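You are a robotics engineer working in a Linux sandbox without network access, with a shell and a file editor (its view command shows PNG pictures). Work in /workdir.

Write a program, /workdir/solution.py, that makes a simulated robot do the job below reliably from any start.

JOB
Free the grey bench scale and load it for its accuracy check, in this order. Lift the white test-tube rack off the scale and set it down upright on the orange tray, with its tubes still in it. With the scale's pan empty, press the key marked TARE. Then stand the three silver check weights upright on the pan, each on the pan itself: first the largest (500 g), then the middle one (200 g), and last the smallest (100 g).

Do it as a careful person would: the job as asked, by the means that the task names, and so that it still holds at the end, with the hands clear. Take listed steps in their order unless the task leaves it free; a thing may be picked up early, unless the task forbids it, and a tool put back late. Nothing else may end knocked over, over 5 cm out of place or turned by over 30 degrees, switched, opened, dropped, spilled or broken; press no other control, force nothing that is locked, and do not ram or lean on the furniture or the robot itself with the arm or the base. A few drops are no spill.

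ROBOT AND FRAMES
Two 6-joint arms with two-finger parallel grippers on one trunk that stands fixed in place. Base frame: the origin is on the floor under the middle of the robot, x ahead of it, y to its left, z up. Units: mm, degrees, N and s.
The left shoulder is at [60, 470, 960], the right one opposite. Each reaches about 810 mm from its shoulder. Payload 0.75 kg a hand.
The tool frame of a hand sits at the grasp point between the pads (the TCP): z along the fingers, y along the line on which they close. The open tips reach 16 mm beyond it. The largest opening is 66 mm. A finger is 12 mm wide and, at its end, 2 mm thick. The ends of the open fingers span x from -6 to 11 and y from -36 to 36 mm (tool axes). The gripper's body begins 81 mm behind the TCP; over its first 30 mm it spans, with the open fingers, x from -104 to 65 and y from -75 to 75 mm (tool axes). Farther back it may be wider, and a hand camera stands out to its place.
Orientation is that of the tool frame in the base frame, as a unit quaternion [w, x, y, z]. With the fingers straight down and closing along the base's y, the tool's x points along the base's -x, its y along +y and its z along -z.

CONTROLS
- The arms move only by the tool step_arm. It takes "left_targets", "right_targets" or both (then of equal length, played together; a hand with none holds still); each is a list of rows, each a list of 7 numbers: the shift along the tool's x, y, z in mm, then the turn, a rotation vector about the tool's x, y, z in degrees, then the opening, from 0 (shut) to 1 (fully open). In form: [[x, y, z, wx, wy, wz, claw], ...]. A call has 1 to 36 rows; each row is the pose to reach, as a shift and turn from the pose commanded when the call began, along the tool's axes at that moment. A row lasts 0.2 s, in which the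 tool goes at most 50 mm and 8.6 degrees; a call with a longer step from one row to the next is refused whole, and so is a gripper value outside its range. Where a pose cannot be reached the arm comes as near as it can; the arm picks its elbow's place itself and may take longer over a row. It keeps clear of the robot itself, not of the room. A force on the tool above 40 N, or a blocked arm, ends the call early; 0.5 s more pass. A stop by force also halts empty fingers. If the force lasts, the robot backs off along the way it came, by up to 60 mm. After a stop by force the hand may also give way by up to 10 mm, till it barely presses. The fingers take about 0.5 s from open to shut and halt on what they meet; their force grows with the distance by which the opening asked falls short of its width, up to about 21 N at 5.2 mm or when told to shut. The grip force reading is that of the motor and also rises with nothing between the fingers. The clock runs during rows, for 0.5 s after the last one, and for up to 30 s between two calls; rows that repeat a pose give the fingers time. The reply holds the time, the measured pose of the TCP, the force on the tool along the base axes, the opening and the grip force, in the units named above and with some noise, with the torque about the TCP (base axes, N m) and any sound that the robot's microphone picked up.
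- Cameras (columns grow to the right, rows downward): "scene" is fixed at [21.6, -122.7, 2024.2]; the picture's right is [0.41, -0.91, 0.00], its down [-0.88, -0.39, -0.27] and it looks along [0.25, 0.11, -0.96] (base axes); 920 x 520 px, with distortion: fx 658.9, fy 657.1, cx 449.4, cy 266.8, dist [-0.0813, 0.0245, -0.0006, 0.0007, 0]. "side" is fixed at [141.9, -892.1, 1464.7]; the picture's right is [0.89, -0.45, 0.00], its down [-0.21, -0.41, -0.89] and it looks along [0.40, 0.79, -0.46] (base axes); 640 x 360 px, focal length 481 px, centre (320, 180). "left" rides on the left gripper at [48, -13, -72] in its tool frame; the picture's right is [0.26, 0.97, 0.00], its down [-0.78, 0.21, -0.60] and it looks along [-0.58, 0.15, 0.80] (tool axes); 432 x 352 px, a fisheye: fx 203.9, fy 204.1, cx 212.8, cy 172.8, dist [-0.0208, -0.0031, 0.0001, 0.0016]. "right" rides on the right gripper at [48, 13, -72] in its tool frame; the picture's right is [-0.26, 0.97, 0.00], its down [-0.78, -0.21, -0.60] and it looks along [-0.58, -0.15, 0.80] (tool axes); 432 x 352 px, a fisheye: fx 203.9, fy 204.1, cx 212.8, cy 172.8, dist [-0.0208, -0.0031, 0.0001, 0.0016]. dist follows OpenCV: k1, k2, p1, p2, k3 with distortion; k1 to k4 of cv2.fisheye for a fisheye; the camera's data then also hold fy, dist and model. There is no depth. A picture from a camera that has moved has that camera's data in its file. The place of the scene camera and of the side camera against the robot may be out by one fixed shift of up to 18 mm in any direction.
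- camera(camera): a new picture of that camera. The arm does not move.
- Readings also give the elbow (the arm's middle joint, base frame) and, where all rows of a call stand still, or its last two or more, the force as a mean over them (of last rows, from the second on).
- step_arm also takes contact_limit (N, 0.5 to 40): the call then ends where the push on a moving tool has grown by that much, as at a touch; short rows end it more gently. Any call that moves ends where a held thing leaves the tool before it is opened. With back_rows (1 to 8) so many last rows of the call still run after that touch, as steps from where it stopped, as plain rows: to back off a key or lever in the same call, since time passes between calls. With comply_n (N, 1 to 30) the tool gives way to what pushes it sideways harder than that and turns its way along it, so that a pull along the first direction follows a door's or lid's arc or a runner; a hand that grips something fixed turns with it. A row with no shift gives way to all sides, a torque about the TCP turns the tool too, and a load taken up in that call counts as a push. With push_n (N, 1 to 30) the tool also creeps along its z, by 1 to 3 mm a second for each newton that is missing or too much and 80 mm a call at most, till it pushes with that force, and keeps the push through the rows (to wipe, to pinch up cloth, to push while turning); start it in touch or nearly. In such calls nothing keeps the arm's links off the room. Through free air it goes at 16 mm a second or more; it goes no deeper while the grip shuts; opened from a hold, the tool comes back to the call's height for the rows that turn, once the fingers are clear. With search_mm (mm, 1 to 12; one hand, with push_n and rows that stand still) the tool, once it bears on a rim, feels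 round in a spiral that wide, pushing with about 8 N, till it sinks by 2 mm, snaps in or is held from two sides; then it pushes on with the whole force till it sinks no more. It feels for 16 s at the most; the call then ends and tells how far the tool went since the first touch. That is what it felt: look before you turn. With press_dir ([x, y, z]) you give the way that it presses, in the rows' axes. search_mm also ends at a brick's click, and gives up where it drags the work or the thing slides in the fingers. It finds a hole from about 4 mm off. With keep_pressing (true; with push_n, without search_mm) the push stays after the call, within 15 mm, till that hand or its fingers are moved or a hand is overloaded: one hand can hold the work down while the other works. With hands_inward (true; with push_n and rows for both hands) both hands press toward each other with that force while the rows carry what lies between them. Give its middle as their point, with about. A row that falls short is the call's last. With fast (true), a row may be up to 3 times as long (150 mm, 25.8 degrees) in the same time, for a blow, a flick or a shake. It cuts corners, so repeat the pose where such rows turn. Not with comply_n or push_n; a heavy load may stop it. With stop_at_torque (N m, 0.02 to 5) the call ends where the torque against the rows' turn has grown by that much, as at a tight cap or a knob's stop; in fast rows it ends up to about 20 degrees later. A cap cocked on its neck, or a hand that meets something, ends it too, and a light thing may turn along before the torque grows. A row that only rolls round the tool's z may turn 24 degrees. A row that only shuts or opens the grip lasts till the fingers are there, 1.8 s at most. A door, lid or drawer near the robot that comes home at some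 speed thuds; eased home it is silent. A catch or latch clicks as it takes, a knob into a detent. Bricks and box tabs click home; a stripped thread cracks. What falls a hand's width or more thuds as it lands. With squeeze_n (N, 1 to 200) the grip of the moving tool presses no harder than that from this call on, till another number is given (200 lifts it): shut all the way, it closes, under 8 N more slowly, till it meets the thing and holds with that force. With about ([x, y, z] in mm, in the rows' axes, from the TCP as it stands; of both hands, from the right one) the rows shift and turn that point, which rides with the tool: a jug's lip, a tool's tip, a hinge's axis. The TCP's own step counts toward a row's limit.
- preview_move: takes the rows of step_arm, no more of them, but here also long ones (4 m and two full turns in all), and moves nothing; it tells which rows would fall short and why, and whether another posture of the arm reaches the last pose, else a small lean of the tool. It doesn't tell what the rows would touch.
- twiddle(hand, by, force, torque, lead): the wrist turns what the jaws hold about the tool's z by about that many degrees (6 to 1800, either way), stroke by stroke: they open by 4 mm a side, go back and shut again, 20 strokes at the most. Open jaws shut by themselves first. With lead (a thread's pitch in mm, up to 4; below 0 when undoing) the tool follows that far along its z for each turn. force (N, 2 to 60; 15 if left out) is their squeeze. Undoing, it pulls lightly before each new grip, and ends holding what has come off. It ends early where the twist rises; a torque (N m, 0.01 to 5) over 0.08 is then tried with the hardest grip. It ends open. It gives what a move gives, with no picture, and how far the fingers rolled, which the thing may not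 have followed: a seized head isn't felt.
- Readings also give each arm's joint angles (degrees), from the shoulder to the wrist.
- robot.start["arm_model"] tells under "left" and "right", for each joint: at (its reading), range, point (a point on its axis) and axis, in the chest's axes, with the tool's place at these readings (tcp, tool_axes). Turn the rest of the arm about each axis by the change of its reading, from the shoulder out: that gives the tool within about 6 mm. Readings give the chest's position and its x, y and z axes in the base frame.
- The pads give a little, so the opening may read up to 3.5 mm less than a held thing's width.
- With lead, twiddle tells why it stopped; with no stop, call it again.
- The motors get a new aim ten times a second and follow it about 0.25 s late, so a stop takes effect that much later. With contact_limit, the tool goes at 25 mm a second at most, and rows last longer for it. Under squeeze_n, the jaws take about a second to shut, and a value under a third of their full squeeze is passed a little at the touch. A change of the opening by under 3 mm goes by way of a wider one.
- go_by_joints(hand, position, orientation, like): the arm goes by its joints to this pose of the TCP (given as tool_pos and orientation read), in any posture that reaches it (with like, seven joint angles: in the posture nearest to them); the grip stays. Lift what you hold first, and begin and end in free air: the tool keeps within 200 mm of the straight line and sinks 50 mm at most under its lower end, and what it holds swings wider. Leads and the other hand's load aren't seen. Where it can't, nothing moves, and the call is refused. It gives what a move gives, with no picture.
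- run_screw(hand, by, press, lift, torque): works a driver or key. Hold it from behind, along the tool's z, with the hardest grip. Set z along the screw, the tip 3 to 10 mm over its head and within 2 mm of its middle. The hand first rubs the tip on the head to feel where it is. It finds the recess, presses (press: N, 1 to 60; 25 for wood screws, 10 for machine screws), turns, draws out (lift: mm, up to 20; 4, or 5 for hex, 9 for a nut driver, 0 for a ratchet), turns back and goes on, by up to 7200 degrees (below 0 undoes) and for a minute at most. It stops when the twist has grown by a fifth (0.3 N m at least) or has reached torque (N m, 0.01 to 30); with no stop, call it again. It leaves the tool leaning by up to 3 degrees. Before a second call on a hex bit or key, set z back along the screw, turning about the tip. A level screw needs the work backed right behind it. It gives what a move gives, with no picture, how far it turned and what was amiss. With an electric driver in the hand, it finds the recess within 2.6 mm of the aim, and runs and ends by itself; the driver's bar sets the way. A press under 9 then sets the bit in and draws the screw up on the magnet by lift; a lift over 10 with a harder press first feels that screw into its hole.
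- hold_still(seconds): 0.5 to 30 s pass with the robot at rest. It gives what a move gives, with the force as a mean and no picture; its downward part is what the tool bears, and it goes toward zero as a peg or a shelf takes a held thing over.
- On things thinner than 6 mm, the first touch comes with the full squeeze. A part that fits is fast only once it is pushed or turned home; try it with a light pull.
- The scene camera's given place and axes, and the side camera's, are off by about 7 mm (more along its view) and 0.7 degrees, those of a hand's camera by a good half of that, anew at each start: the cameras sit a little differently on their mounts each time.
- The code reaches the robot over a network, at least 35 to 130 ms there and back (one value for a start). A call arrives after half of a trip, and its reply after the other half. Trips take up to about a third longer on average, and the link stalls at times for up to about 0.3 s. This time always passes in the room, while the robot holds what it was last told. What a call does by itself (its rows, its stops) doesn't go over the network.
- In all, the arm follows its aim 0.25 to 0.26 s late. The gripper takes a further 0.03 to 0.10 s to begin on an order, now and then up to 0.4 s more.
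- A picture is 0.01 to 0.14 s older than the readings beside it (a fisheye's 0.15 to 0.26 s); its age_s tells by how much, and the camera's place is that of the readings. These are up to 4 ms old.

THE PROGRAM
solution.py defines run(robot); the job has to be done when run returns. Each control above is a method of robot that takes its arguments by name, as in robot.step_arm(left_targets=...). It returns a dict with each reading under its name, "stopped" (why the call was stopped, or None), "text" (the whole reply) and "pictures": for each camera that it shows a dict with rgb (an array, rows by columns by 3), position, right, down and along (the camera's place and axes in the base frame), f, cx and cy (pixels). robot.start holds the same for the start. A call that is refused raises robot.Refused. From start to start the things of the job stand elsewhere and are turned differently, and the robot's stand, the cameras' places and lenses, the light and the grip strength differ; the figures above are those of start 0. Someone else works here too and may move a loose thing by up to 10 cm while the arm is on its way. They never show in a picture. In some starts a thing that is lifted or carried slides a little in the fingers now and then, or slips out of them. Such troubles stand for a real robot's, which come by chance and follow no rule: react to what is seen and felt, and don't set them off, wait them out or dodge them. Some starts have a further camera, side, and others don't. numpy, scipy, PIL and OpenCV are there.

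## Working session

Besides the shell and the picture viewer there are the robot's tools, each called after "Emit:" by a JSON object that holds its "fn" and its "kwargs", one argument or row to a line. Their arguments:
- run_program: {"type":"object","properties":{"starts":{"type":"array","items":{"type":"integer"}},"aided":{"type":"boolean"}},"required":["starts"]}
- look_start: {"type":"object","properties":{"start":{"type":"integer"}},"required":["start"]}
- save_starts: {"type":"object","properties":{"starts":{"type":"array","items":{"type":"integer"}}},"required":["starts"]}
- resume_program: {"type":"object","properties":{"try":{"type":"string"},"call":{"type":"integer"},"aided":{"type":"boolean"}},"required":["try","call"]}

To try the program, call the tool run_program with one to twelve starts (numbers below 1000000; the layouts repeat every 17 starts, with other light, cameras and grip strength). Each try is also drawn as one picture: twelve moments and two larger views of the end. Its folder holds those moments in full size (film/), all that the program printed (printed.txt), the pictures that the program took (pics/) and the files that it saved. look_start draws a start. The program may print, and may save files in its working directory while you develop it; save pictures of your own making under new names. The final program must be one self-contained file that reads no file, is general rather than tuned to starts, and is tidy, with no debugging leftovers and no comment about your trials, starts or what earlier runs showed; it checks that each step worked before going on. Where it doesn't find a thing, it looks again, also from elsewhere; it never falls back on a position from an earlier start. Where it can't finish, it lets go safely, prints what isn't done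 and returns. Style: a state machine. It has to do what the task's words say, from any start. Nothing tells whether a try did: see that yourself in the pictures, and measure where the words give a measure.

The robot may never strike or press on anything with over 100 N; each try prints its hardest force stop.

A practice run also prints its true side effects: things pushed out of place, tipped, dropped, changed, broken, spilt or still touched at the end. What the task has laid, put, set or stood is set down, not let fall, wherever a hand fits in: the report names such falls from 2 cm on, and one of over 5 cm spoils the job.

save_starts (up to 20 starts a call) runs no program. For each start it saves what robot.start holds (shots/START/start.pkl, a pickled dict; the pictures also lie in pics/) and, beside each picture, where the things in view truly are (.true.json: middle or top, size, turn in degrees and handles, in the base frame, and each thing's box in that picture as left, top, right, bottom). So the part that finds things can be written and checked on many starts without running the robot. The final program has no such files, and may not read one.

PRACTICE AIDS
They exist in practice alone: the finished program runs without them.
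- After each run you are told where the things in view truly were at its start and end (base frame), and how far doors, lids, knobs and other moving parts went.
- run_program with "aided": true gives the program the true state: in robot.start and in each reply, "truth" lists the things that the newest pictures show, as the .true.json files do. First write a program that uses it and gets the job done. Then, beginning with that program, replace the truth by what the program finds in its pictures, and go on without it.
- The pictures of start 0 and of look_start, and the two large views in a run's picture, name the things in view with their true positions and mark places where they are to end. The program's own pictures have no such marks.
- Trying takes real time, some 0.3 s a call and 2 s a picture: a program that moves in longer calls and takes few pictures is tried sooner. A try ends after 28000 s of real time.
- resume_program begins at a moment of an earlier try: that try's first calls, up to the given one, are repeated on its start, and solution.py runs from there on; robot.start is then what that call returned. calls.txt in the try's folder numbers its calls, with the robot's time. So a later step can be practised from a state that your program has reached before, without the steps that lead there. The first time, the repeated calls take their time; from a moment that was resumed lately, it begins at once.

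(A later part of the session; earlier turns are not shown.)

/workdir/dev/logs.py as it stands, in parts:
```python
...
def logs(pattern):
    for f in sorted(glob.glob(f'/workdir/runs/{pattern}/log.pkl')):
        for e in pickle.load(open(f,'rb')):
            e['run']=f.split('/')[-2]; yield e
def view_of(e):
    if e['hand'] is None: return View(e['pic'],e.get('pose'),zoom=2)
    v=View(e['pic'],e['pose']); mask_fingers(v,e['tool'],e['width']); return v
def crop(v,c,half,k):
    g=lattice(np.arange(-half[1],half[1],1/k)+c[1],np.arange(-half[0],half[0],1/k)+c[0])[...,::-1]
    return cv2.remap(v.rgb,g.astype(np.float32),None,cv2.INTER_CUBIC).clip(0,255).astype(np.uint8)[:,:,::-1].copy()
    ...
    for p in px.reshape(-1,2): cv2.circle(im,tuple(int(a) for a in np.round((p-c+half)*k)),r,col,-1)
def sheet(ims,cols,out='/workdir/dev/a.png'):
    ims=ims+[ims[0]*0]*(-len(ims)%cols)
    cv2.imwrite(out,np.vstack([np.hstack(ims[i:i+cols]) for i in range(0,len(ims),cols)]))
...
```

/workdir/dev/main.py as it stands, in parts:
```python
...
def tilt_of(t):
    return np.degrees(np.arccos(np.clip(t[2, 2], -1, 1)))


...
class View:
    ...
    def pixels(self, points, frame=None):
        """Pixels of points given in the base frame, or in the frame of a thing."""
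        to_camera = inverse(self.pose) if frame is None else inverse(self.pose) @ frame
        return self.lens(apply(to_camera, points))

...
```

Emit:
{"fn": "run_program", "kwargs": {
  "starts": [44,50,51,52,53,54,55,56,57,58,59,60],
  "aided": true
}}

```text
start 44: the program ran to its end; ended at 385 s after 197 calls; force stops 0; side effects: none; picture: runs/021_start44/film.png
truly, at the start (base frame, mm): test-tube rack middle [510.0, 501.0, 997.0], turned -180.0 degrees; orange tray middle [500.0, 831.0, 859.0], turned 0.0 degrees; tare key middle [300.0, 432.0, 902.0], slid to -0.0 (shut 0.0, open 2.0); large check weight middle [321.0, 301.0, 884.0], turned 117.0 degrees; scale pan top [480.0, 501.0, 961.0], turned -90.0 degrees; middle check weight middle [663.0, 322.0, 875.0], turned -54.0 degrees; small check weight middle [364.0, 845.0, 870.0], turned 138.0 degrees; tube cap middle [458.0, 471.0, 1079.0], turned -133.0 degrees; tube cap middle [500.0, 392.0, 1079.0], turned -135.0 degrees; empty tube middle [458.0, 471.0, 1024.0], turned -133.0 degrees; spray bottle trigger middle [533.0, -570.0, 1075.0], turned to -0.0 degrees (shut 0.0, open 20.0); tube cap middle [500.0, 511.0, 1079.0], turned 152.0 degrees; waste tube middle [500.0, 392.0, 1024.0], turned -135.0 degrees; tube cap middle [541.0, 451.0, 1079.0], turned 134.0 degrees; empty tube middle [500.0, 511.0, 1024.0], turned 152.0 degrees; sponge middle [365.0, -445.0, 866.0]
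truly, at the end (base frame, mm): test-tube rack middle [502.0, 833.0, 889.0], turned 180.0 degrees; orange tray middle [500.0, 831.0, 859.0], turned 0.0 degrees; tare key middle [300.0, 432.0, 902.0], slid to -0.0 (shut 0.0, open 2.0); large check weight middle [420.0, 589.0, 996.0], turned 168.0 degrees; scale pan top [480.0, 501.0, 961.0], turned -90.0 degrees; middle check weight middle [501.0, 590.0, 987.0], turned -9.0 degrees; small check weight middle [503.0, 500.0, 982.0], turned 141.0 degrees; scale power key middle [300.0, 576.0, 902.0], slid to -0.0 (shut 0.0, open 2.0); tube cap middle [450.0, 804.0, 971.0], turned -134.0 degrees; empty tube middle [450.0, 804.0, 916.0], turned -134.0 degrees; tube cap middle [492.0, 724.0, 971.0], turned -135.0 degrees
truly, parts that move: tare key slides from 0 (shut) to 2 (open) mm: -0 at the start, -0 to 1.5 on the way, -0 at the end; spray bottle trigger turns from 0 (shut) to 20 (open) degrees: -0 at the start, -0 to -0 on the way, -0 at the end; scale power key slides from 0 (shut) to 2 (open) mm: -0 at the start, -0 to -0 on the way, -0 at the end; centrifuge start key slides from 0 (shut) to 2 (open) mm: -0 at the start, -0 to -0 on the way, -0 at the end; centrifuge stop key slides from 0 (shut) to 2 (open) mm: -0 at the start, -0 to -0 on the way, -0 at the end; cell light button slides from 0 (shut) to 2 (open) mm: -0 at the start, -0 to -0 on the way, -0 at the end; top drawer slides from 0 (shut) to 475 (open) mm: 0 at the start, 0 to 0 on the way, 0 at the end; second drawer slides from 0 (shut) to 475 (open) mm: 0 at the start, 0 to 0 on the way, 0 at the end
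[85] take_weight: the large weight is not where it was seen
The scale is tared and loaded.
calls 197

start 50: the program ran to its end; ended at 433 s after 214 calls; force stops 0; side effects: none; picture: runs/021_start50/film.png
truly, at the start (base frame, mm): test-tube rack middle [460.0, -103.0, 997.0], turned -180.0 degrees; orange tray middle [515.0, 253.0, 859.0], turned 174.0 degrees; tare key middle [250.0, -172.0, 902.0], slid to -0.0 (shut 0.0, open 2.0); large check weight middle [476.0, -369.0, 884.0], turned 69.0 degrees; scale pan top [430.0, -103.0, 961.0], turned -90.0 degrees; middle check weight middle [562.0, -425.0, 875.0], turned 101.0 degrees; small check weight middle [288.0, 140.0, 870.0], turned -34.0 degrees; tube cap middle [408.0, -133.0, 1079.0], turned -133.0 degrees; tube cap middle [450.0, -212.0, 1079.0], turned -135.0 degrees; empty tube middle [408.0, -133.0, 1024.0], turned -133.0 degrees; tube cap middle [450.0, -93.0, 1079.0], turned 152.0 degrees; waste tube middle [450.0, -212.0, 1024.0], turned -135.0 degrees; tube cap middle [491.0, -153.0, 1079.0], turned 134.0 degrees; empty tube middle [450.0, -93.0, 1024.0], turned 152.0 degrees; balance tube middle [491.0, -153.0, 1024.0], turned 134.0 degrees; tube cap middle [512.0, -93.0, 1079.0], turned 130.0 degrees
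truly, at the end (base frame, mm): test-tube rack middle [514.0, 254.0, 889.0], turned 175.0 degrees; orange tray middle [515.0, 253.0, 859.0], turned 174.0 degrees; tare key middle [250.0, -172.0, 902.0], slid to -0.0 (shut 0.0, open 2.0); large check weight middle [450.0, -55.0, 996.0], turned 91.0 degrees; scale pan top [430.0, -103.0, 961.0], turned -90.0 degrees; middle check weight middle [412.0, -145.0, 987.0], turned 147.0 degrees; small check weight middle [374.0, -14.0, 982.0], turned -33.0 degrees; stirring rod middle [305.0, -900.0, 853.0], turned -84.0 degrees
truly, parts that move: tare key slides from 0 (shut) to 2 (open) mm: -0 at the start, -0 to 1.5 on the way, -0 at the end; scale power key slides from 0 (shut) to 2 (open) mm: -0 at the start, -0 to -0 on the way, -0 at the end; monitor power button slides from 0 (shut) to 2 (open) mm: -0 at the start, -0 to -0 on the way, -0 at the end; cell light button slides from 0 (shut) to 2 (open) mm: -0 at the start, -0 to -0 on the way, -0 at the end; top drawer slides from 0 (shut) to 475 (open) mm: 0 at the start, 0 to 0 on the way, 0 at the end; vortex mixer key slides from 0 (shut) to 2 (open) mm: -0 at the start, -0 to -0 on the way, -0 at the end; vortex cup slides from 0 (shut) to 3 (open) mm: -0 at the start, -0 to -0 on the way, -0 at the end
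The scale is tared and loaded.
calls 214

start 51: the program ran to its end; ended at 469 s after 235 calls; force stops 0; side effects: none; picture: runs/021_start51/film.png
truly, at the start (base frame, mm): test-tube rack middle [510.0, -158.0, 997.0], turned 180.0 degrees; orange tray middle [508.0, 254.0, 859.0], turned -99.0 degrees; tare key middle [300.0, -227.0, 902.0], slid to -0.0 (shut 0.0, open 2.0); large check weight middle [531.0, -424.0, 884.0], turned -43.0 degrees; scale pan top [480.0, -158.0, 961.0], turned -90.0 degrees; middle check weight middle [611.0, -437.0, 875.0], turned -29.0 degrees; small check weight middle [329.0, 75.0, 870.0], turned -156.0 degrees; tube cap middle [458.0, -188.0, 1079.0], turned -133.0 degrees; tube cap middle [500.0, -267.0, 1079.0], turned -135.0 degrees; empty tube middle [458.0, -188.0, 1024.0], turned -133.0 degrees; waste tube middle [500.0, -267.0, 1024.0], turned -135.0 degrees; tube cap middle [500.0, -148.0, 1079.0], turned 152.0 degrees; tube cap middle [541.0, -208.0, 1079.0], turned 134.0 degrees; empty tube middle [500.0, -148.0, 1024.0], turned 152.0 degrees; balance tube middle [541.0, -208.0, 1024.0], turned 134.0 degrees; tube cap middle [562.0, -148.0, 1079.0], turned 130.0 degrees
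truly, at the end (base frame, mm): test-tube rack middle [513.0, 255.0, 889.0], turned -99.0 degrees; orange tray middle [508.0, 254.0, 859.0], turned -99.0 degrees; tare key middle [300.0, -227.0, 902.0], slid to -0.0 (shut 0.0, open 2.0); large check weight middle [499.0, -67.0, 996.0], turned -42.0 degrees; scale pan top [480.0, -158.0, 961.0], turned -90.0 degrees; middle check weight middle [500.0, -248.0, 987.0], turned -7.0 degrees; small check weight middle [459.0, -157.0, 982.0], turned -156.0 degrees
truly, parts that move: tare key slides from 0 (shut) to 2 (open) mm: -0 at the start, -0 to 1.5 on the way, -0 at the end; scale power key slides from 0 (shut) to 2 (open) mm: -0 at the start, -0 to -0 on the way, -0 at the end; cell light button slides from 0 (shut) to 2 (open) mm: -0 at the start, -0 to -0 on the way, -0 at the end; top drawer slides from 0 (shut) to 475 (open) mm: 0 at the start, 0 to 0 on the way, 0 at the end; vortex mixer key slides from 0 (shut) to 2 (open) mm: -0 at the start, -0 to -0 on the way, -0 at the end
[121] take_weight: the large weight is not where it was seen
The scale is tared and loaded.
calls 235

start 52: the program ran to its end; ended at 721 s after 270 calls; force stops 0; side effects: weight tipped; middle check weight was let fall 2 cm into its place; picture: runs/021_start52/film.png
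truly, at the start (base frame, mm): test-tube rack middle [460.0, -165.0, 997.0], turned 180.0 degrees; orange tray middle [458.0, 274.0, 859.0], turned -172.0 degrees; tare key middle [250.0, -234.0, 902.0], slid to -0.0 (shut 0.0, open 2.0); large check weight middle [361.0, -480.0, 884.0], turned 101.0 degrees; scale pan top [430.0, -165.0, 961.0], turned -90.0 degrees; middle check weight middle [622.0, -425.0, 875.0], turned 16.0 degrees; small check weight middle [316.0, 68.0, 870.0], turned 95.0 degrees; tube cap middle [408.0, -195.0, 1079.0], turned -133.0 degrees; tube cap middle [450.0, -274.0, 1079.0], turned -135.0 degrees; empty tube middle [408.0, -195.0, 1024.0], turned -133.0 degrees; waste tube middle [450.0, -274.0, 1024.0], turned -135.0 degrees; tube cap middle [450.0, -155.0, 1079.0], turned 152.0 degrees; tube cap middle [491.0, -215.0, 1079.0], turned 134.0 degrees; empty tube middle [450.0, -155.0, 1024.0], turned 152.0 degrees; balance tube middle [491.0, -215.0, 1024.0], turned 134.0 degrees; tube cap middle [512.0, -155.0, 1079.0], turned 130.0 degrees
truly, at the end (base frame, mm): test-tube rack middle [459.0, 268.0, 889.0], turned -172.0 degrees; orange tray middle [458.0, 274.0, 859.0], turned -172.0 degrees; tare key middle [250.0, -234.0, 902.0], slid to -0.0 (shut 0.0, open 2.0); large check weight middle [450.0, -72.0, 996.0], turned 39.0 degrees; scale pan top [430.0, -165.0, 961.0], turned -90.0 degrees; middle check weight middle [611.0, -418.0, 875.0], turned 21.0 degrees; small check weight middle [316.0, 68.0, 870.0], turned 95.0 degrees; stirring rod middle [305.0, -800.0, 853.0], turned -84.0 degrees
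truly, parts that move: tare key slides from 0 (shut) to 2 (open) mm: -0 at the start, -0 to 1.5 on the way, -0 at the end; scale power key slides from 0 (shut) to 2 (open) mm: -0 at the start, -0 to -0 on the way, -0 at the end; cell light button slides from 0 (shut) to 2 (open) mm: -0 at the start, -0 to -0 on the way, -0 at the end; top drawer slides from 0 (shut) to 475 (open) mm: 0 at the start, 0 to 0 on the way, 0 at the end; second drawer slides from 0 (shut) to 475 (open) mm: 0 at the start, 0 to 0 on the way, 0 at the end; vortex mixer key slides from 0 (shut) to 2 (open) mm: -0 at the start, -0 to -0 on the way, -0 at the end; vortex cup slides from 0 (shut) to 3 (open) mm: -0 at the start, -0 to -0 on the way, -0 at the end
[135] carry_weight: the load of the right hand slipped
[137] carry_weight: the right hand stopped in row 7 (right hand): the held thing left the tool; the commanded pose is now the measured one
[192] carry_weight: the right hand stopped in row 4 (right hand): the held thing left the tool; the commanded pose is now the measured one
[198] take_weight: the middle weight is out of reach
[200] take_weight: the middle weight is out of reach
[202] take_weight: the middle weight is out of reach
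[208] take_weight: the middle weight is not where it was seen
[217] take_weight: the middle weight is out of reach
[223] take_weight: the middle weight is out of reach
[229] take_weight: the middle weight is out of reach
[235] take_weight: the middle weight is out of reach
[241] take_weight: the middle weight is out of reach
[252] take_weight: the middle weight is not where it was seen
[266] take_weight: the middle weight is not where it was seen
Not done: standing the middle weight on the pan, standing the small weight on the pan
calls 270

start 53: the program ran to its end; ended at 524 s after 252 calls; force stops 0; side effects: none; picture: runs/021_start53/film.png
truly, at the start (base frame, mm): test-tube rack middle [460.0, -214.0, 997.0], turned 180.0 degrees; orange tray middle [484.0, 168.0, 859.0], turned 94.0 degrees; tare key middle [250.0, -283.0, 902.0], slid to -0.0 (shut 0.0, open 2.0); large check weight middle [398.0, -549.0, 884.0], turned -111.0 degrees; scale pan top [430.0, -214.0, 961.0], turned -90.0 degrees; middle check weight middle [455.0, -481.0, 875.0], turned 35.0 degrees; small check weight middle [294.0, 75.0, 870.0], turned 45.0 degrees; tube cap middle [408.0, -244.0, 1079.0], turned -133.0 degrees; tube cap middle [450.0, -323.0, 1079.0], turned -135.0 degrees; empty tube middle [408.0, -244.0, 1024.0], turned -133.0 degrees; tube cap middle [450.0, -204.0, 1079.0], turned 152.0 degrees; waste tube middle [450.0, -323.0, 1024.0], turned -135.0 degrees; tube cap middle [491.0, -264.0, 1079.0], turned 134.0 degrees; empty tube middle [450.0, -204.0, 1024.0], turned 152.0 degrees; balance tube middle [491.0, -264.0, 1024.0], turned 134.0 degrees; tube cap middle [512.0, -204.0, 1079.0], turned 130.0 degrees
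truly, at the end (base frame, mm): test-tube rack middle [483.0, 171.0, 889.0], turned -87.0 degrees; orange tray middle [484.0, 168.0, 859.0], turned 94.0 degrees; tare key middle [250.0, -283.0, 902.0], slid to -0.0 (shut 0.0, open 2.0); large check weight middle [451.0, -302.0, 996.0], turned -66.0 degrees; scale pan top [430.0, -214.0, 961.0], turned -90.0 degrees; middle check weight middle [451.0, -167.0, 987.0], turned 81.0 degrees; small check weight middle [374.0, -210.0, 982.0], turned 46.0 degrees
truly, parts that move: tare key slides from 0 (shut) to 2 (open) mm: -0 at the start, -0 to 1.5 on the way, -0 at the end; scale power key slides from 0 (shut) to 2 (open) mm: -0 at the start, -0 to -0 on the way, -0 at the end; cell light button slides from 0 (shut) to 2 (open) mm: -0 at the start, -0 to -0 on the way, -0 at the end; top drawer slides from 0 (shut) to 475 (open) mm: 0 at the start, 0 to 0 on the way, 0 at the end; second drawer slides from 0 (shut) to 475 (open) mm: 0 at the start, 0 to 0 on the way, 0 at the end
[7] take_rack: the tray is no longer where it was
[203] carry_weight: the right hand stopped in row 5 (right hand): the held thing left the tool; the commanded pose is now the measured one
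The scale is tared and loaded.
calls 252

start 54: the program ran to its end; ended at 517 s after 259 calls; force stops 0; side effects: none; picture: runs/021_start54/film.png
truly, at the start (base frame, mm): test-tube rack middle [460.0, -317.0, 997.0], turned -180.0 degrees; orange tray middle [411.0, 121.0, 859.0], turned 133.0 degrees; tare key middle [250.0, -386.0, 902.0], slid to -0.0 (shut 0.0, open 2.0); large check weight middle [473.0, -532.0, 884.0], turned -72.0 degrees; scale pan top [430.0, -317.0, 961.0], turned -90.0 degrees; middle check weight middle [472.0, -665.0, 875.0], turned 125.0 degrees; small check weight middle [323.0, -133.0, 870.0], turned -1.0 degrees; tube cap middle [408.0, -347.0, 1079.0], turned -133.0 degrees; tube cap middle [450.0, -426.0, 1079.0], turned -135.0 degrees; empty tube middle [408.0, -347.0, 1024.0], turned -133.0 degrees; waste tube middle [450.0, -426.0, 1024.0], turned -135.0 degrees; tube cap middle [450.0, -307.0, 1079.0], turned 152.0 degrees; tube cap middle [491.0, -367.0, 1079.0], turned 134.0 degrees; balance tube middle [491.0, -367.0, 1024.0], turned 134.0 degrees; tube cap middle [512.0, -307.0, 1079.0], turned 130.0 degrees; cell light button middle [608.0, -410.0, 1140.0], slid to -0.0 (shut 0.0, open 2.0)
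truly, at the end (base frame, mm): test-tube rack middle [406.0, 116.0, 889.0], turned 133.0 degrees; orange tray middle [411.0, 121.0, 859.0], turned 133.0 degrees; tare key middle [250.0, -386.0, 902.0], slid to -0.0 (shut 0.0, open 2.0); large check weight middle [448.0, -406.0, 996.0], turned -119.0 degrees; scale pan top [430.0, -317.0, 961.0], turned -90.0 degrees; middle check weight middle [450.0, -269.0, 987.0], turned 174.0 degrees; small check weight middle [369.0, -315.0, 982.0], turned 111.0 degrees; stirring rod middle [305.0, -900.0, 853.0], turned -84.0 degrees
truly, parts that move: tare key slides from 0 (shut) to 2 (open) mm: -0 at the start, -0 to 1.5 on the way, -0 at the end; cell light button slides from 0 (shut) to 2 (open) mm: -0 at the start, -0 to -0 on the way, -0 at the end; scale power key slides from 0 (shut) to 2 (open) mm: -0 at the start, -0 to -0 on the way, -0 at the end; top drawer slides from 0 (shut) to 475 (open) mm: 0 at the start, 0 to 0 on the way, 0 at the end; vortex mixer key slides from 0 (shut) to 2 (open) mm: -0 at the start, -0 to -0 on the way, -0 at the end; second drawer slides from 0 (shut) to 475 (open) mm: 0 at the start, 0 to 0 on the way, 0 at the end; vortex cup slides from 0 (shut) to 3 (open) mm: -0 at the start, -0 to -0 on the way, -0 at the end
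[41] carry_rack: the fingers held only a tube
The scale is tared and loaded.
calls 259

start 55: the program ran to its end; ended at 590 s after 314 calls; force stops 0; side effects: none; picture: runs/021_start55/film.png
truly, at the start (base frame, mm): test-tube rack middle [510.0, -320.0, 997.0], turned -180.0 degrees; orange tray middle [514.0, 121.0, 859.0], turned -80.0 degrees; tare key middle [300.0, -389.0, 902.0], slid to -0.0 (shut 0.0, open 2.0); large check weight middle [545.0, -528.0, 884.0], turned -107.0 degrees; scale pan top [480.0, -320.0, 961.0], turned -90.0 degrees; middle check weight middle [644.0, -579.0, 875.0], turned -78.0 degrees; small check weight middle [426.0, -143.0, 870.0], turned 26.0 degrees; tube cap middle [458.0, -350.0, 1079.0], turned -133.0 degrees; empty tube middle [458.0, -350.0, 1024.0], turned -133.0 degrees; tube cap middle [500.0, -310.0, 1079.0], turned 152.0 degrees; tube cap middle [500.0, -429.0, 1079.0], turned -135.0 degrees; empty tube middle [500.0, -310.0, 1024.0], turned 152.0 degrees; tube cap middle [541.0, -370.0, 1079.0], turned 134.0 degrees; waste tube middle [500.0, -429.0, 1024.0], turned -135.0 degrees; scale power key middle [300.0, -245.0, 902.0], slid to -0.0 (shut 0.0, open 2.0); monitor power button middle [597.0, 484.0, 950.0], slid to -0.0 (shut 0.0, open 2.0)
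truly, at the end (base frame, mm): test-tube rack middle [514.0, 122.0, 889.0], turned -79.0 degrees; orange tray middle [514.0, 121.0, 859.0], turned -80.0 degrees; tare key middle [300.0, -389.0, 902.0], slid to -0.0 (shut 0.0, open 2.0); large check weight middle [500.0, -411.0, 996.0], turned 178.0 degrees; scale pan top [480.0, -320.0, 961.0], turned -90.0 degrees; middle check weight middle [498.0, -274.0, 987.0], turned -56.0 degrees; small check weight middle [424.0, -320.0, 982.0], turned 116.0 degrees
truly, parts that move: tare key slides from 0 (shut) to 2 (open) mm: -0 at the start, -0 to 1.5 on the way, -0 at the end; scale power key slides from 0 (shut) to 2 (open) mm: -0 at the start, -0 to -0 on the way, -0 at the end; monitor power button slides from 0 (shut) to 2 (open) mm: -0 at the start, -0 to -0 on the way, -0 at the end; cell light button slides from 0 (shut) to 2 (open) mm: -0 at the start, -0 to -0 on the way, -0 at the end; top drawer slides from 0 (shut) to 475 (open) mm: 0 at the start, 0 to 0 on the way, 0 at the end; second drawer slides from 0 (shut) to 475 (open) mm: 0 at the start, 0 to 0 on the way, 0 at the end; vortex mixer key slides from 0 (shut) to 2 (open) mm: -0 at the start, -0 to -0 on the way, -0 at the end; vortex cup slides from 0 (shut) to 3 (open) mm: -0 at the start, -0 to -0 on the way, -0 at the end
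[49] pass_rack: no free way for the left hand
[54] pass_rack: no free way for the left hand
[59] pass_rack: no free way for the left hand
[64] pass_rack: no free way for the left hand
The scale is tared and loaded.
calls 314

start 56: the program ran to its end; ended at 437 s after 220 calls; force stops 0; side effects: none; picture: runs/021_start56/film.png
truly, at the start (base frame, mm): test-tube rack middle [410.0, -233.0, 997.0], turned 180.0 degrees; orange tray middle [365.0, 227.0, 859.0], turned -148.0 degrees; tare key middle [200.0, -302.0, 902.0], slid to -0.0 (shut 0.0, open 2.0); large check weight middle [290.0, -524.0, 884.0], turned 30.0 degrees; scale pan top [380.0, -233.0, 961.0], turned -90.0 degrees; middle check weight middle [462.0, -574.0, 875.0], turned 119.0 degrees; small check weight middle [372.0, -16.0, 870.0], turned 40.0 degrees; tube cap middle [358.0, -263.0, 1079.0], turned -133.0 degrees; tube cap middle [400.0, -342.0, 1079.0], turned -135.0 degrees; empty tube middle [358.0, -263.0, 1024.0], turned -133.0 degrees; tube cap middle [400.0, -223.0, 1079.0], turned 152.0 degrees; tube cap middle [441.0, -283.0, 1079.0], turned 134.0 degrees; waste tube middle [400.0, -342.0, 1024.0], turned -135.0 degrees; empty tube middle [400.0, -223.0, 1024.0], turned 152.0 degrees; balance tube middle [441.0, -283.0, 1024.0], turned 134.0 degrees; tube cap middle [462.0, -223.0, 1079.0], turned 130.0 degrees
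truly, at the end (base frame, mm): test-tube rack middle [369.0, 224.0, 889.0], turned -148.0 degrees; orange tray middle [365.0, 227.0, 859.0], turned -148.0 degrees; tare key middle [200.0, -302.0, 902.0], slid to -0.0 (shut 0.0, open 2.0); large check weight middle [397.0, -323.0, 996.0], turned 75.0 degrees; scale pan top [380.0, -233.0, 961.0], turned -90.0 degrees; middle check weight middle [401.0, -188.0, 987.0], turned 165.0 degrees; small check weight middle [318.0, -231.0, 982.0], turned 109.0 degrees; stirring rod middle [255.0, -950.0, 853.0], turned -84.0 degrees
truly, parts that move: tare key slides from 0 (shut) to 2 (open) mm: -0 at the start, -0 to 1.5 on the way, -0 at the end; scale power key slides from 0 (shut) to 2 (open) mm: -0 at the start, -0 to -0 on the way, -0 at the end; cell light button slides from 0 (shut) to 2 (open) mm: -0 at the start, -0 to -0 on the way, -0 at the end; top drawer slides from 0 (shut) to 475 (open) mm: 0 at the start, 0 to 0 on the way, 0 at the end; second drawer slides from 0 (shut) to 475 (open) mm: 0 at the start, 0 to 0 on the way, 0 at the end; vortex mixer key slides from 0 (shut) to 2 (open) mm: -0 at the start, -0 to -0 on the way, -0 at the end; vortex cup slides from 0 (shut) to 3 (open) mm: -0 at the start, -0 to -0 on the way, -0 at the end
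The scale is tared and loaded.
calls 220

start 57: the program ran to its end; ended at 517 s after 269 calls; force stops 0; side effects: none; picture: runs/021_start57/film.png
truly, at the start (base frame, mm): test-tube rack middle [510.0, -140.0, 997.0], turned 180.0 degrees; orange tray middle [500.0, 190.0, 859.0], turned 0.0 degrees; tare key middle [300.0, -209.0, 902.0], slid to -0.0 (shut 0.0, open 2.0); large check weight middle [341.0, -362.0, 884.0], turned -49.0 degrees; scale pan top [480.0, -140.0, 961.0], turned -90.0 degrees; middle check weight middle [500.0, -339.0, 875.0], turned -61.0 degrees; small check weight middle [347.0, 122.0, 870.0], turned -149.0 degrees; tube cap middle [458.0, -170.0, 1079.0], turned -133.0 degrees; empty tube middle [458.0, -170.0, 1024.0], turned -133.0 degrees; tube cap middle [500.0, -249.0, 1079.0], turned -135.0 degrees; tube cap middle [500.0, -130.0, 1079.0], turned 152.0 degrees; waste tube middle [500.0, -249.0, 1024.0], turned -135.0 degrees; tube cap middle [541.0, -190.0, 1079.0], turned 134.0 degrees; empty tube middle [500.0, -130.0, 1024.0], turned 152.0 degrees; balance tube middle [541.0, -190.0, 1024.0], turned 134.0 degrees; tube cap middle [562.0, -130.0, 1079.0], turned 130.0 degrees
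truly, at the end (base frame, mm): test-tube rack middle [503.0, 186.0, 889.0], turned -179.0 degrees; orange tray middle [500.0, 190.0, 859.0], turned 0.0 degrees; tare key middle [300.0, -209.0, 902.0], slid to -0.0 (shut 0.0, open 2.0); large check weight middle [499.0, -49.0, 996.0], turned -49.0 degrees; scale pan top [480.0, -140.0, 961.0], turned -90.0 degrees; middle check weight middle [422.0, -46.0, 987.0], turned -84.0 degrees; small check weight middle [500.0, -137.0, 982.0], turned -147.0 degrees; stirring rod middle [355.0, -750.0, 853.0], turned -84.0 degrees
truly, parts that move: tare key slides from 0 (shut) to 2 (open) mm: -0 at the start, -0 to 1.5 on the way, -0 at the end; scale power key slides from 0 (shut) to 2 (open) mm: -0 at the start, -0 to -0 on the way, -0 at the end; cell light button slides from 0 (shut) to 2 (open) mm: -0 at the start, -0 to -0 on the way, -0 at the end; top drawer slides from 0 (shut) to 475 (open) mm: 0 at the start, 0 to 0 on the way, 0 at the end; second drawer slides from 0 (shut) to 475 (open) mm: 0 at the start, 0 to 0 on the way, 0 at the end; vortex mixer key slides from 0 (shut) to 2 (open) mm: -0 at the start, -0 to -0 on the way, -0 at the end
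[182] take_weight: the middle weight is not where it was seen
The scale is tared and loaded.
calls 269

start 58: the program ran to its end; ended at 567 s after 276 calls; force stops 0; side effects: none; picture: runs/021_start58/film.png
truly, at the start (base frame, mm): test-tube rack middle [510.0, -252.0, 997.0], turned 180.0 degrees; orange tray middle [560.0, 193.0, 859.0], turned 166.0 degrees; tare key middle [300.0, -321.0, 902.0], slid to -0.0 (shut 0.0, open 2.0); large check weight middle [540.0, -528.0, 884.0], turned 90.0 degrees; scale pan top [480.0, -252.0, 961.0], turned -90.0 degrees; middle check weight middle [651.0, -512.0, 875.0], turned 103.0 degrees; small check weight middle [320.0, 75.0, 870.0], turned -145.0 degrees; tube cap middle [458.0, -282.0, 1079.0], turned -133.0 degrees; tube cap middle [500.0, -361.0, 1079.0], turned -135.0 degrees; empty tube middle [458.0, -282.0, 1024.0], turned -133.0 degrees; waste tube middle [500.0, -361.0, 1024.0], turned -135.0 degrees; tube cap middle [500.0, -242.0, 1079.0], turned 152.0 degrees; tube cap middle [541.0, -302.0, 1079.0], turned 134.0 degrees; empty tube middle [500.0, -242.0, 1024.0], turned 152.0 degrees; balance tube middle [541.0, -302.0, 1024.0], turned 134.0 degrees; tube cap middle [562.0, -242.0, 1079.0], turned 130.0 degrees
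truly, at the end (base frame, mm): test-tube rack middle [556.0, 194.0, 889.0], turned 167.0 degrees; orange tray middle [560.0, 193.0, 859.0], turned 166.0 degrees; tare key middle [300.0, -321.0, 902.0], slid to -0.0 (shut 0.0, open 2.0); large check weight middle [499.0, -341.0, 996.0], turned 43.0 degrees; scale pan top [480.0, -252.0, 961.0], turned -90.0 degrees; middle check weight middle [504.0, -162.0, 987.0], turned 127.0 degrees; small check weight middle [421.0, -255.0, 982.0], turned -64.0 degrees; stirring rod middle [355.0, -800.0, 853.0], turned -84.0 degrees
truly, parts that move: tare key slides from 0 (shut) to 2 (open) mm: -0 at the start, -0 to 1.5 on the way, -0 at the end; scale power key slides from 0 (shut) to 2 (open) mm: -0 at the start, -0 to -0 on the way, -0 at the end; cell light button slides from 0 (shut) to 2 (open) mm: -0 at the start, -0 to -0 on the way, -0 at the end; top drawer slides from 0 (shut) to 475 (open) mm: 0 at the start, 0 to 0 on the way, 0 at the end; vortex mixer key slides from 0 (shut) to 2 (open) mm: -0 at the start, -0 to -0 on the way, -0 at the end; vortex cup slides from 0 (shut) to 3 (open) mm: -0 at the start, -0 to -0 on the way, -0 at the end; second drawer slides from 0 (shut) to 475 (open) mm: 0 at the start, 0 to 0 on the way, 0 at the end
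[131] take_weight: the large weight is not where it was seen
[232] carry_weight: the right hand stopped in row 5 (right hand): the held thing left the tool; the commanded pose is now the measured one
The scale is tared and loaded.
calls 276

start 59: the program ran to its end; ended at 757 s after 288 calls; force stops 0; side effects: none; picture: runs/021_start59/film.png
truly, at the start (base frame, mm): test-tube rack middle [510.0, -140.0, 997.0], turned 180.0 degrees; orange tray middle [496.0, 223.0, 859.0], turned -12.0 degrees; tare key middle [300.0, -209.0, 902.0], slid to -0.0 (shut 0.0, open 2.0); large check weight middle [492.0, -481.0, 884.0], turned 119.0 degrees; scale pan top [480.0, -140.0, 961.0], turned -90.0 degrees; middle check weight middle [578.0, -356.0, 875.0], turned 118.0 degrees; small check weight middle [335.0, 187.0, 870.0], turned 108.0 degrees; tube cap middle [458.0, -170.0, 1079.0], turned -133.0 degrees; tube cap middle [500.0, -249.0, 1079.0], turned -135.0 degrees; empty tube middle [458.0, -170.0, 1024.0], turned -133.0 degrees; waste tube middle [500.0, -249.0, 1024.0], turned -135.0 degrees; tube cap middle [500.0, -130.0, 1079.0], turned 152.0 degrees; tube cap middle [541.0, -190.0, 1079.0], turned 134.0 degrees; empty tube middle [500.0, -130.0, 1024.0], turned 152.0 degrees; balance tube middle [541.0, -190.0, 1024.0], turned 134.0 degrees; tube cap middle [562.0, -130.0, 1079.0], turned 130.0 degrees
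truly, at the end (base frame, mm): test-tube rack middle [494.0, 217.0, 889.0], turned 169.0 degrees; orange tray middle [496.0, 223.0, 859.0], turned -12.0 degrees; tare key middle [300.0, -209.0, 902.0], slid to -0.0 (shut 0.0, open 2.0); large check weight middle [465.0, -137.0, 996.0], turned 164.0 degrees; scale pan top [480.0, -140.0, 961.0], turned -90.0 degrees; middle check weight middle [578.0, -356.0, 875.0], turned 118.0 degrees; small check weight middle [335.0, 187.0, 870.0], turned 108.0 degrees; stirring rod middle [355.0, -850.0, 853.0], turned -84.0 degrees
truly, parts that move: tare key slides from 0 (shut) to 2 (open) mm: -0 at the start, -0 to 1.5 on the way, -0 at the end; scale power key slides from 0 (shut) to 2 (open) mm: -0 at the start, -0 to -0 on the way, -0 at the end; cell light button slides from 0 (shut) to 2 (open) mm: -0 at the start, -0 to -0 on the way, -0 at the end; top drawer slides from 0 (shut) to 475 (open) mm: 0 at the start, 0 to 0 on the way, 0 at the end; second drawer slides from 0 (shut) to 475 (open) mm: 0 at the start, 0 to 0 on the way, 0 at the end
[170] take_weight: the middle weight is out of reach
[172] take_weight: the middle weight is out of reach
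[174] take_weight: the middle weight is out of reach
[180] take_weight: the middle weight is out of reach
[209] find_weights: weights not found: middle
[219] take_weight: the middle weight is not where it was seen
[228] take_weight: the middle weight is out of reach
[239] take_weight: the middle weight is not where it was seen
[254] take_weight: the middle weight is not where it was seen
[264] take_weight: the middle weight is out of reach
[272] take_weight: the middle weight is out of reach
[285] take_weight: the middle weight is not where it was seen
Not done: standing the middle weight on the pan, standing the small weight on the pan
calls 288

start 60: the program ran to its end; ended at 436 s after 228 calls; force stops 0; side effects: none; picture: runs/021_start60/film.png
truly, at the start (base frame, mm): test-tube rack middle [560.0, -169.0, 997.0], turned 180.0 degrees; orange tray middle [548.0, 179.0, 859.0], turned -177.0 degrees; tare key middle [350.0, -238.0, 902.0], slid to -0.0 (shut 0.0, open 2.0); large check weight middle [596.0, -424.0, 884.0], turned -73.0 degrees; scale pan top [530.0, -169.0, 961.0], turned -90.0 degrees; middle check weight middle [586.0, -508.0, 875.0], turned -38.0 degrees; small check weight middle [411.0, 109.0, 870.0], turned -7.0 degrees; tube cap middle [508.0, -199.0, 1079.0], turned -133.0 degrees; tube cap middle [550.0, -278.0, 1079.0], turned -135.0 degrees; empty tube middle [508.0, -199.0, 1024.0], turned -133.0 degrees; waste tube middle [550.0, -278.0, 1024.0], turned -135.0 degrees; tube cap middle [550.0, -159.0, 1079.0], turned 152.0 degrees; tube cap middle [591.0, -219.0, 1079.0], turned 134.0 degrees; empty tube middle [550.0, -159.0, 1024.0], turned 152.0 degrees; balance tube middle [591.0, -219.0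, 1024.0], turned 134.0 degrees; scale power key middle [350.0, -94.0, 902.0], slid to -0.0 (shut 0.0, open 2.0)
truly, at the end (base frame, mm): test-tube rack middle [545.0, 179.0, 889.0], turned -177.0 degrees; orange tray middle [548.0, 179.0, 859.0], turned -177.0 degrees; tare key middle [350.0, -238.0, 902.0], slid to -0.0 (shut 0.0, open 2.0); large check weight middle [551.0, -123.0, 996.0], turned -29.0 degrees; scale pan top [530.0, -169.0, 961.0], turned -90.0 degrees; middle check weight middle [472.0, -124.0, 987.0], turned 7.0 degrees; small check weight middle [510.0, -210.0, 982.0], turned -9.0 degrees
truly, parts that move: tare key slides from 0 (shut) to 2 (open) mm: -0 at the start, -0 to 1.5 on the way, -0 at the end; scale power key slides from 0 (shut) to 2 (open) mm: -0 at the start, -0 to -0 on the way, -0 at the end; cell light button slides from 0 (shut) to 2 (open) mm: -0 at the start, -0 to -0 on the way, -0 at the end; top drawer slides from 0 (shut) to 475 (open) mm: 0 at the start, 0 to 0 on the way, 0 at the end; vortex mixer key slides from 0 (shut) to 2 (open) mm: -0 at the start, -0 to -0 on the way, -0 at the end
The scale is tared and loaded.
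calls 228
```

```bash
cd /workdir; for r in 59 52; do cat runs/021_start$r/trace.txt; echo; done; cat > dev/x.py <<'E'
from logs import *
for run,lo,hi in (('021_start59',150,182),('021_start52',125,210)):
  for e in logs(run):
    if lo<=e['n']<=hi:
        t=e['truth']; R=e['room']
        print(e['n'],e['tag'],e['hand'],{k:(np.round(v[:3,3]),round(tilt_of(v))) for k,v in R['weights'].items()}, {k[:5]:(np.round(v['centre']),v.get('tilt')) for k,v in t.items() if 'weight' in k and 'small' not in k})
  print(run,'front',R['front'],'pan',R['pan'][:3,3],t['scale pan']['top'])
E
python dev/x.py
```

```text
survey@0 find_weights@3 take_rack@4 take_rack@10 take_rack@12 carry_rack@42 carry_rack@49 pass_rack@50 carry_rack@82 set_rack@90 survey@108 find_weights@111 press_tare@112 survey@127 find_weights@130 take_weight@131 carry_weight@145 set_weight@153 survey@165 find_weights@169 take_weight@170 recover@170 survey@170 find_weights@171 take_weight@172 recover@172 survey@172 find_weights@173 take_weight@174 recover@174 survey@174 find_weights@175 take_weight@180 recover@180 survey@180 find_weights@183 recover@209 survey@209 find_weights@211 take_weight@216 recover@219 survey@220 find_weights@223 take_weight@228 recover@228 survey@228 find_weights@231 take_weight@236 recover@239 survey@240 find_weights@244 take_weight@251 recover@254 survey@255 find_weights@259 take_weight@264 recover@264 survey@264 find_weights@267 take_weight@272 recover@272 survey@272 find_weights@275 take_weight@282
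[('tray', 0.9), ('scale', 0.8), ('rack 62', 1.5), ('rack 25', 1.8), ('rack 62', 1.0), ('rack 25', 1.2), ('key', 1.9), ('large', 2.0)]
survey@0 find_weights@3 take_rack@4 take_rack@8 take_rack@10 carry_rack@37 carry_rack@41 pass_rack@42 carry_rack@70 set_rack@79 survey@101 find_weights@104 press_tare@105 survey@117 find_weights@120 take_weight@121 carry_weight@134 recover@135 carry_weight@135 recover@137 survey@139 find_weights@142 take_weight@143 take_weight@146 carry_weight@158 set_weight@167 survey@174 find_weights@178 take_weight@179 carry_weight@191 recover@192 survey@194 find_weights@197 take_weight@198 recover@198 survey@198 find_weights@199 take_weight@200 recover@200 survey@200 find_weights@201 take_weight@202 recover@202 survey@202 find_weights@203 take_weight@204 recover@208 survey@209 find_weights@213 take_weight@217 recover@217 survey@217 find_weights@219 take_weight@223 recover@223 survey@223 find_weights@225 take_weight@229 recover@229 survey@229 find_weights@231 take_weight@235 recover@235 survey@235 find_weights@237 take_weight@241 recover@241 survey@241 find_weights@243 take_weight@249 recover@252 survey@253 find_weights@257 take_weight@263
[('tray', 1.2), ('scale', 1.2), ('rack 62', 1.3), ('rack 25', 1.3), ('rack 62', 1.7), ('rack 25', 2.2), ('key', 1.8), ('large', 2.0), ('large', 2.0), ('middle', 2.0)]
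169 survey None {'large': (array([ 474., -144.,  961.]), 0), 'middle': (array([ 593., -360.,  850.]), 0), 'small': (array([348., 181., 850.]), 0)} {'large': (array([ 465., -137.,  996.]), 0), 'middl': (array([ 578., -356.,  875.]), 0)}
170 find_weights None {'large': (array([ 474., -144.,  961.]), 0), 'middle': (array([ 593., -360.,  850.]), 0), 'small': (array([348., 181., 850.]), 0)} {'large': (array([ 465., -137.,  996.]), 0), 'middl': (array([ 578., -356.,  875.]), 0)}
171 survey None {'large': (array([ 478., -141.,  961.]), 0), 'middle': (array([ 593., -360.,  850.]), 0), 'small': (array([348., 181., 850.]), 0)} {'large': (array([ 465., -137.,  996.]), 0), 'middl': (array([ 578., -356.,  875.]), 0)}
172 find_weights None {'large': (array([ 478., -141.,  961.]), 0), 'middle': (array([ 593., -360.,  850.]), 0), 'small': (array([348., 181., 850.]), 0)} {'large': (array([ 465., -137.,  996.]), 0), 'middl': (array([ 578., -356.,  875.]), 0)}
173 survey None {'large': (array([ 478., -141.,  961.]), 0), 'middle': (array([ 593., -360.,  850.]), 0), 'small': (array([348., 181., 850.]), 0)} {'large': (array([ 465., -137.,  996.]), 0), 'middl': (array([ 578., -356.,  875.]), 0)}
174 find_weights None {'large': (array([ 478., -141.,  961.]), 0), 'middle': (array([ 593., -360.,  850.]), 0), 'small': (array([348., 181., 850.]), 0)} {'large': (array([ 465., -137.,  996.]), 0), 'middl': (array([ 578., -356.,  875.]), 0)}
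175 survey None {'large': (array([ 478., -141.,  961.]), 0), 'middle': (array([ 593., -360.,  850.]), 0), 'small': (array([348., 181., 850.]), 0)} {'large': (array([ 465., -137.,  996.]), 0), 'middl': (array([ 578., -356.,  875.]), 0)}
176 find_weights None {'large': (array([ 478., -141.,  961.]), 0), 'middle': (array([ 593., -360.,  850.]), 0), 'small': (array([348., 181., 850.]), 0)} {'large': (array([ 465., -137.,  996.]), 0), 'middl': (array([ 578., -356.,  875.]), 0)}
177 find_weights None {'large': (array([ 478., -141.,  961.]), 0), 'middle': (array([ 593., -360.,  850.]), 0), 'small': (array([348., 181., 850.]), 0)} {'large': (array([ 465., -137.,  996.]), 0), 'middl': (array([ 578., -356.,  875.]), 0)}
180 find_weights right {'large': (array([ 478., -141.,  961.]), 0), 'middle': (array([ 593., -360.,  850.]), 0), 'small': (array([348., 181., 850.]), 0)} {'large': (array([ 465., -137.,  996.]), 0), 'middl': (array([ 578., -356.,  875.]), 0)}
021_start59 front 216.44364221589075 pan [ 494.4 -144.3  961. ] [480.0, -140.0, 961.0]
129 take_weight right {'large': (array([ 358., -465.,  852.]), 0), 'middle': (array([ 618., -409.,  850.]), 0), 'small': (array([318.,  84., 850.]), 0)} {'large': (array([ 361., -480.,  884.]), 0), 'middl': (array([ 622., -425.,  875.]), 0)}
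142 survey None {'middle': (array([ 618., -409.,  850.]), 0), 'small': (array([318.,  84., 850.]), 0)} {'large': (array([ 441., -456.,  868.]), 90), 'middl': (array([ 622., -425.,  875.]), 0)}
143 find_weights None {'middle': (array([ 618., -409.,  850.]), 0), 'small': (array([318.,  84., 850.]), 0)} {'large': (array([ 441., -456.,  868.]), 90), 'middl': (array([ 622., -425.,  875.]), 0)}
146 take_weight right {'middle': (array([ 618., -409.,  850.]), 0), 'small': (array([318.,  84., 850.]), 0), 'large': (array([ 406., -442.,  868.]), 90)} {'large': (array([ 441., -456.,  868.]), 90), 'middl': (array([ 622., -425.,  875.]), 0)}
148 take_weight right {'middle': (array([ 618., -409.,  850.]), 0), 'small': (array([318.,  84., 850.]), 0), 'large': (array([ 457., -438.,  868.]), 90)} {'large': (array([ 441., -456.,  868.]), 90), 'middl': (array([ 622., -425.,  875.]), 0)}
152 take_weight right {'middle': (array([ 618., -409.,  850.]), 0), 'small': (array([318.,  84., 850.]), 0), 'large': (array([ 457., -440.,  868.]), 90)} {'large': (array([ 441., -456.,  868.]), 90), 'middl': (array([ 622., -425.,  875.]), 0)}
178 survey None {'middle': (array([ 618., -409.,  850.]), 0), 'small': (array([318.,  84., 850.]), 0), 'large': (array([452., -59., 961.]), 0)} {'large': (array([450., -72., 996.]), 180), 'middl': (array([ 622., -425.,  875.]), 0)}
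179 find_weights None {'middle': (array([ 618., -409.,  850.]), 0), 'small': (array([318.,  84., 850.]), 0), 'large': (array([452., -59., 961.]), 0)} {'large': (array([450., -72., 996.]), 180), 'middl': (array([ 622., -425.,  875.]), 0)}
182 take_weight right {'middle': (array([ 618., -409.,  850.]), 0), 'small': (array([318.,  84., 850.]), 0), 'large': (array([455., -56., 961.]), 0)} {'large': (array([450., -72., 996.]), 180), 'middl': (array([ 622., -425.,  875.]), 0)}
185 take_weight right {'middle': (array([ 621., -409.,  850.]), 0), 'small': (array([318.,  84., 850.]), 0), 'large': (array([455., -56., 961.]), 0)} {'large': (array([450., -72., 996.]), 180), 'middl': (array([ 622., -425.,  875.]), 0)}
197 survey None {'small': (array([318.,  84., 850.]), 0), 'large': (array([455., -56., 961.]), 0)} {'large': (array([450., -72., 996.]), 180), 'middl': (array([ 611., -418.,  875.]), 0)}
198 find_weights None {'small': (array([318.,  84., 850.]), 0), 'large': (array([455., -56., 961.]), 0)} {'large': (array([450., -72., 996.]), 180), 'middl': (array([ 611., -418.,  875.]), 0)}
199 survey None {'small': (array([ 611., -407.,  850.]), 0), 'large': (array([455., -56., 961.]), 0), 'middle': (array([ 607., -402.,  850.]), 0)} {'large': (array([450., -72., 996.]), 180), 'middl': (array([ 611., -418.,  875.]), 0)}
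200 find_weights None {'small': (array([ 611., -407.,  850.]), 0), 'large': (array([455., -56., 961.]), 0), 'middle': (array([ 607., -402.,  850.]), 0)} {'large': (array([450., -72., 996.]), 180), 'middl': (array([ 611., -418.,  875.]), 0)}
201 survey None {'small': (array([ 611., -406.,  850.]), 0), 'large': (array([455., -56., 961.]), 0), 'middle': (array([ 607., -402.,  850.]), 0)} {'large': (array([450., -72., 996.]), 180), 'middl': (array([ 611., -418.,  875.]), 0)}
202 find_weights None {'small': (array([ 611., -406.,  850.]), 0), 'large': (array([455., -56., 961.]), 0), 'middle': (array([ 607., -402.,  850.]), 0)} {'large': (array([450., -72., 996.]), 180), 'middl': (array([ 611., -418.,  875.]), 0)}
203 survey None {'small': (array([ 611., -407.,  850.]), 0), 'large': (array([455., -56., 961.]), 0), 'middle': (array([ 607., -402.,  850.]), 0)} {'large': (array([450., -72., 996.]), 180), 'middl': (array([ 611., -418.,  875.]), 0)}
204 find_weights None {'small': (array([ 611., -407.,  850.]), 0), 'large': (array([455., -56., 961.]), 0), 'middle': (array([ 607., -402.,  850.]), 0)} {'large': (array([450., -72., 996.]), 180), 'middl': (array([ 611., -418.,  875.]), 0)}
208 take_weight left {'small': (array([ 611., -407.,  850.]), 0), 'large': (array([455., -56., 961.]), 0), 'middle': (array([321.,  82., 850.]), 0)} {'large': (array([450., -72., 996.]), 180), 'middl': (array([ 611., -418.,  875.]), 0)}
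021_start52 front 252.27639469698875 pan [ 431.3 -149.   961. ] [430.0, -165.0, 961.0]
```

```bash
cd /workdir; cat > dev/x.py <<'E'
from logs import *
ims=[]
for e in logs('021_start52'):
    if e['n'] in (143,146,148,152,179):
        v=view_of(e); t=e['truth']['large check weight']; R=e['room']
        c=np.array(t['centre'])+R['pan'][:3,3]-e['truth']['scale pan']['top']
        cc=v.pixels(c); k=4 if e['hand'] is None else 2.5; h=200/k
        im=crop(v,cc,(h,h),k); cv2.putText(im,str(e['n']),(4,16),0,.6,(0,255,255),1); ims.append(im)
        print(e['n'],t)
sheet(ims,5)
e=next(logs('021_start59')); im=e['pic']['rgb'][:,:,::-1].copy(); v=view_of(e)
for x,col in((216.4,(0,0,255)),(318,(0,255,0))):
    for p in v.pixels(np.array([[x,y,850] for y in range(-744,456,30)]))/2: cv2.circle(im,tuple(int(a) for a in p),1,col,-1)
a=cv2.imread('/workdir/dev/a.png'); im=cv2.resize(im,None,fx=1.5,fy=1.5); pad=np.zeros((im.shape[0],a.shape[1],3),np.uint8); pad[:,:im.shape[1]]=im
cv2.imwrite('/workdir/dev/a.png',np.vstack([a,pad]))
E
python dev/x.py
```

```text
143 {'name': 'large check weight', 'centre': [441.0, -456.0, 868.0], 'size': [37.0, 36.0, 69.0], 'yaw': 100.0, 'tilt': 90, 'foot_top_z': [847.0, 890.0]}
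146 {'name': 'large check weight', 'centre': [441.0, -456.0, 868.0], 'size': [37.0, 36.0, 69.0], 'yaw': 100.0, 'tilt': 90, 'foot_top_z': [847.0, 890.0]}
148 {'name': 'large check weight', 'centre': [441.0, -456.0, 868.0], 'size': [37.0, 36.0, 69.0], 'yaw': 100.0, 'tilt': 90, 'foot_top_z': [847.0, 890.0]}
152 {'name': 'large check weight', 'centre': [441.0, -456.0, 868.0], 'size': [37.0, 36.0, 69.0], 'yaw': 100.0, 'tilt': 90, 'foot_top_z': [847.0, 890.0]}
179 {'name': 'large check weight', 'centre': [450.0, -72.0, 996.0], 'size': [37.0, 36.0, 69.0], 'yaw': 39.0, 'tilt': 180, 'foot_top_z': [962.0, 1031.0]}
```

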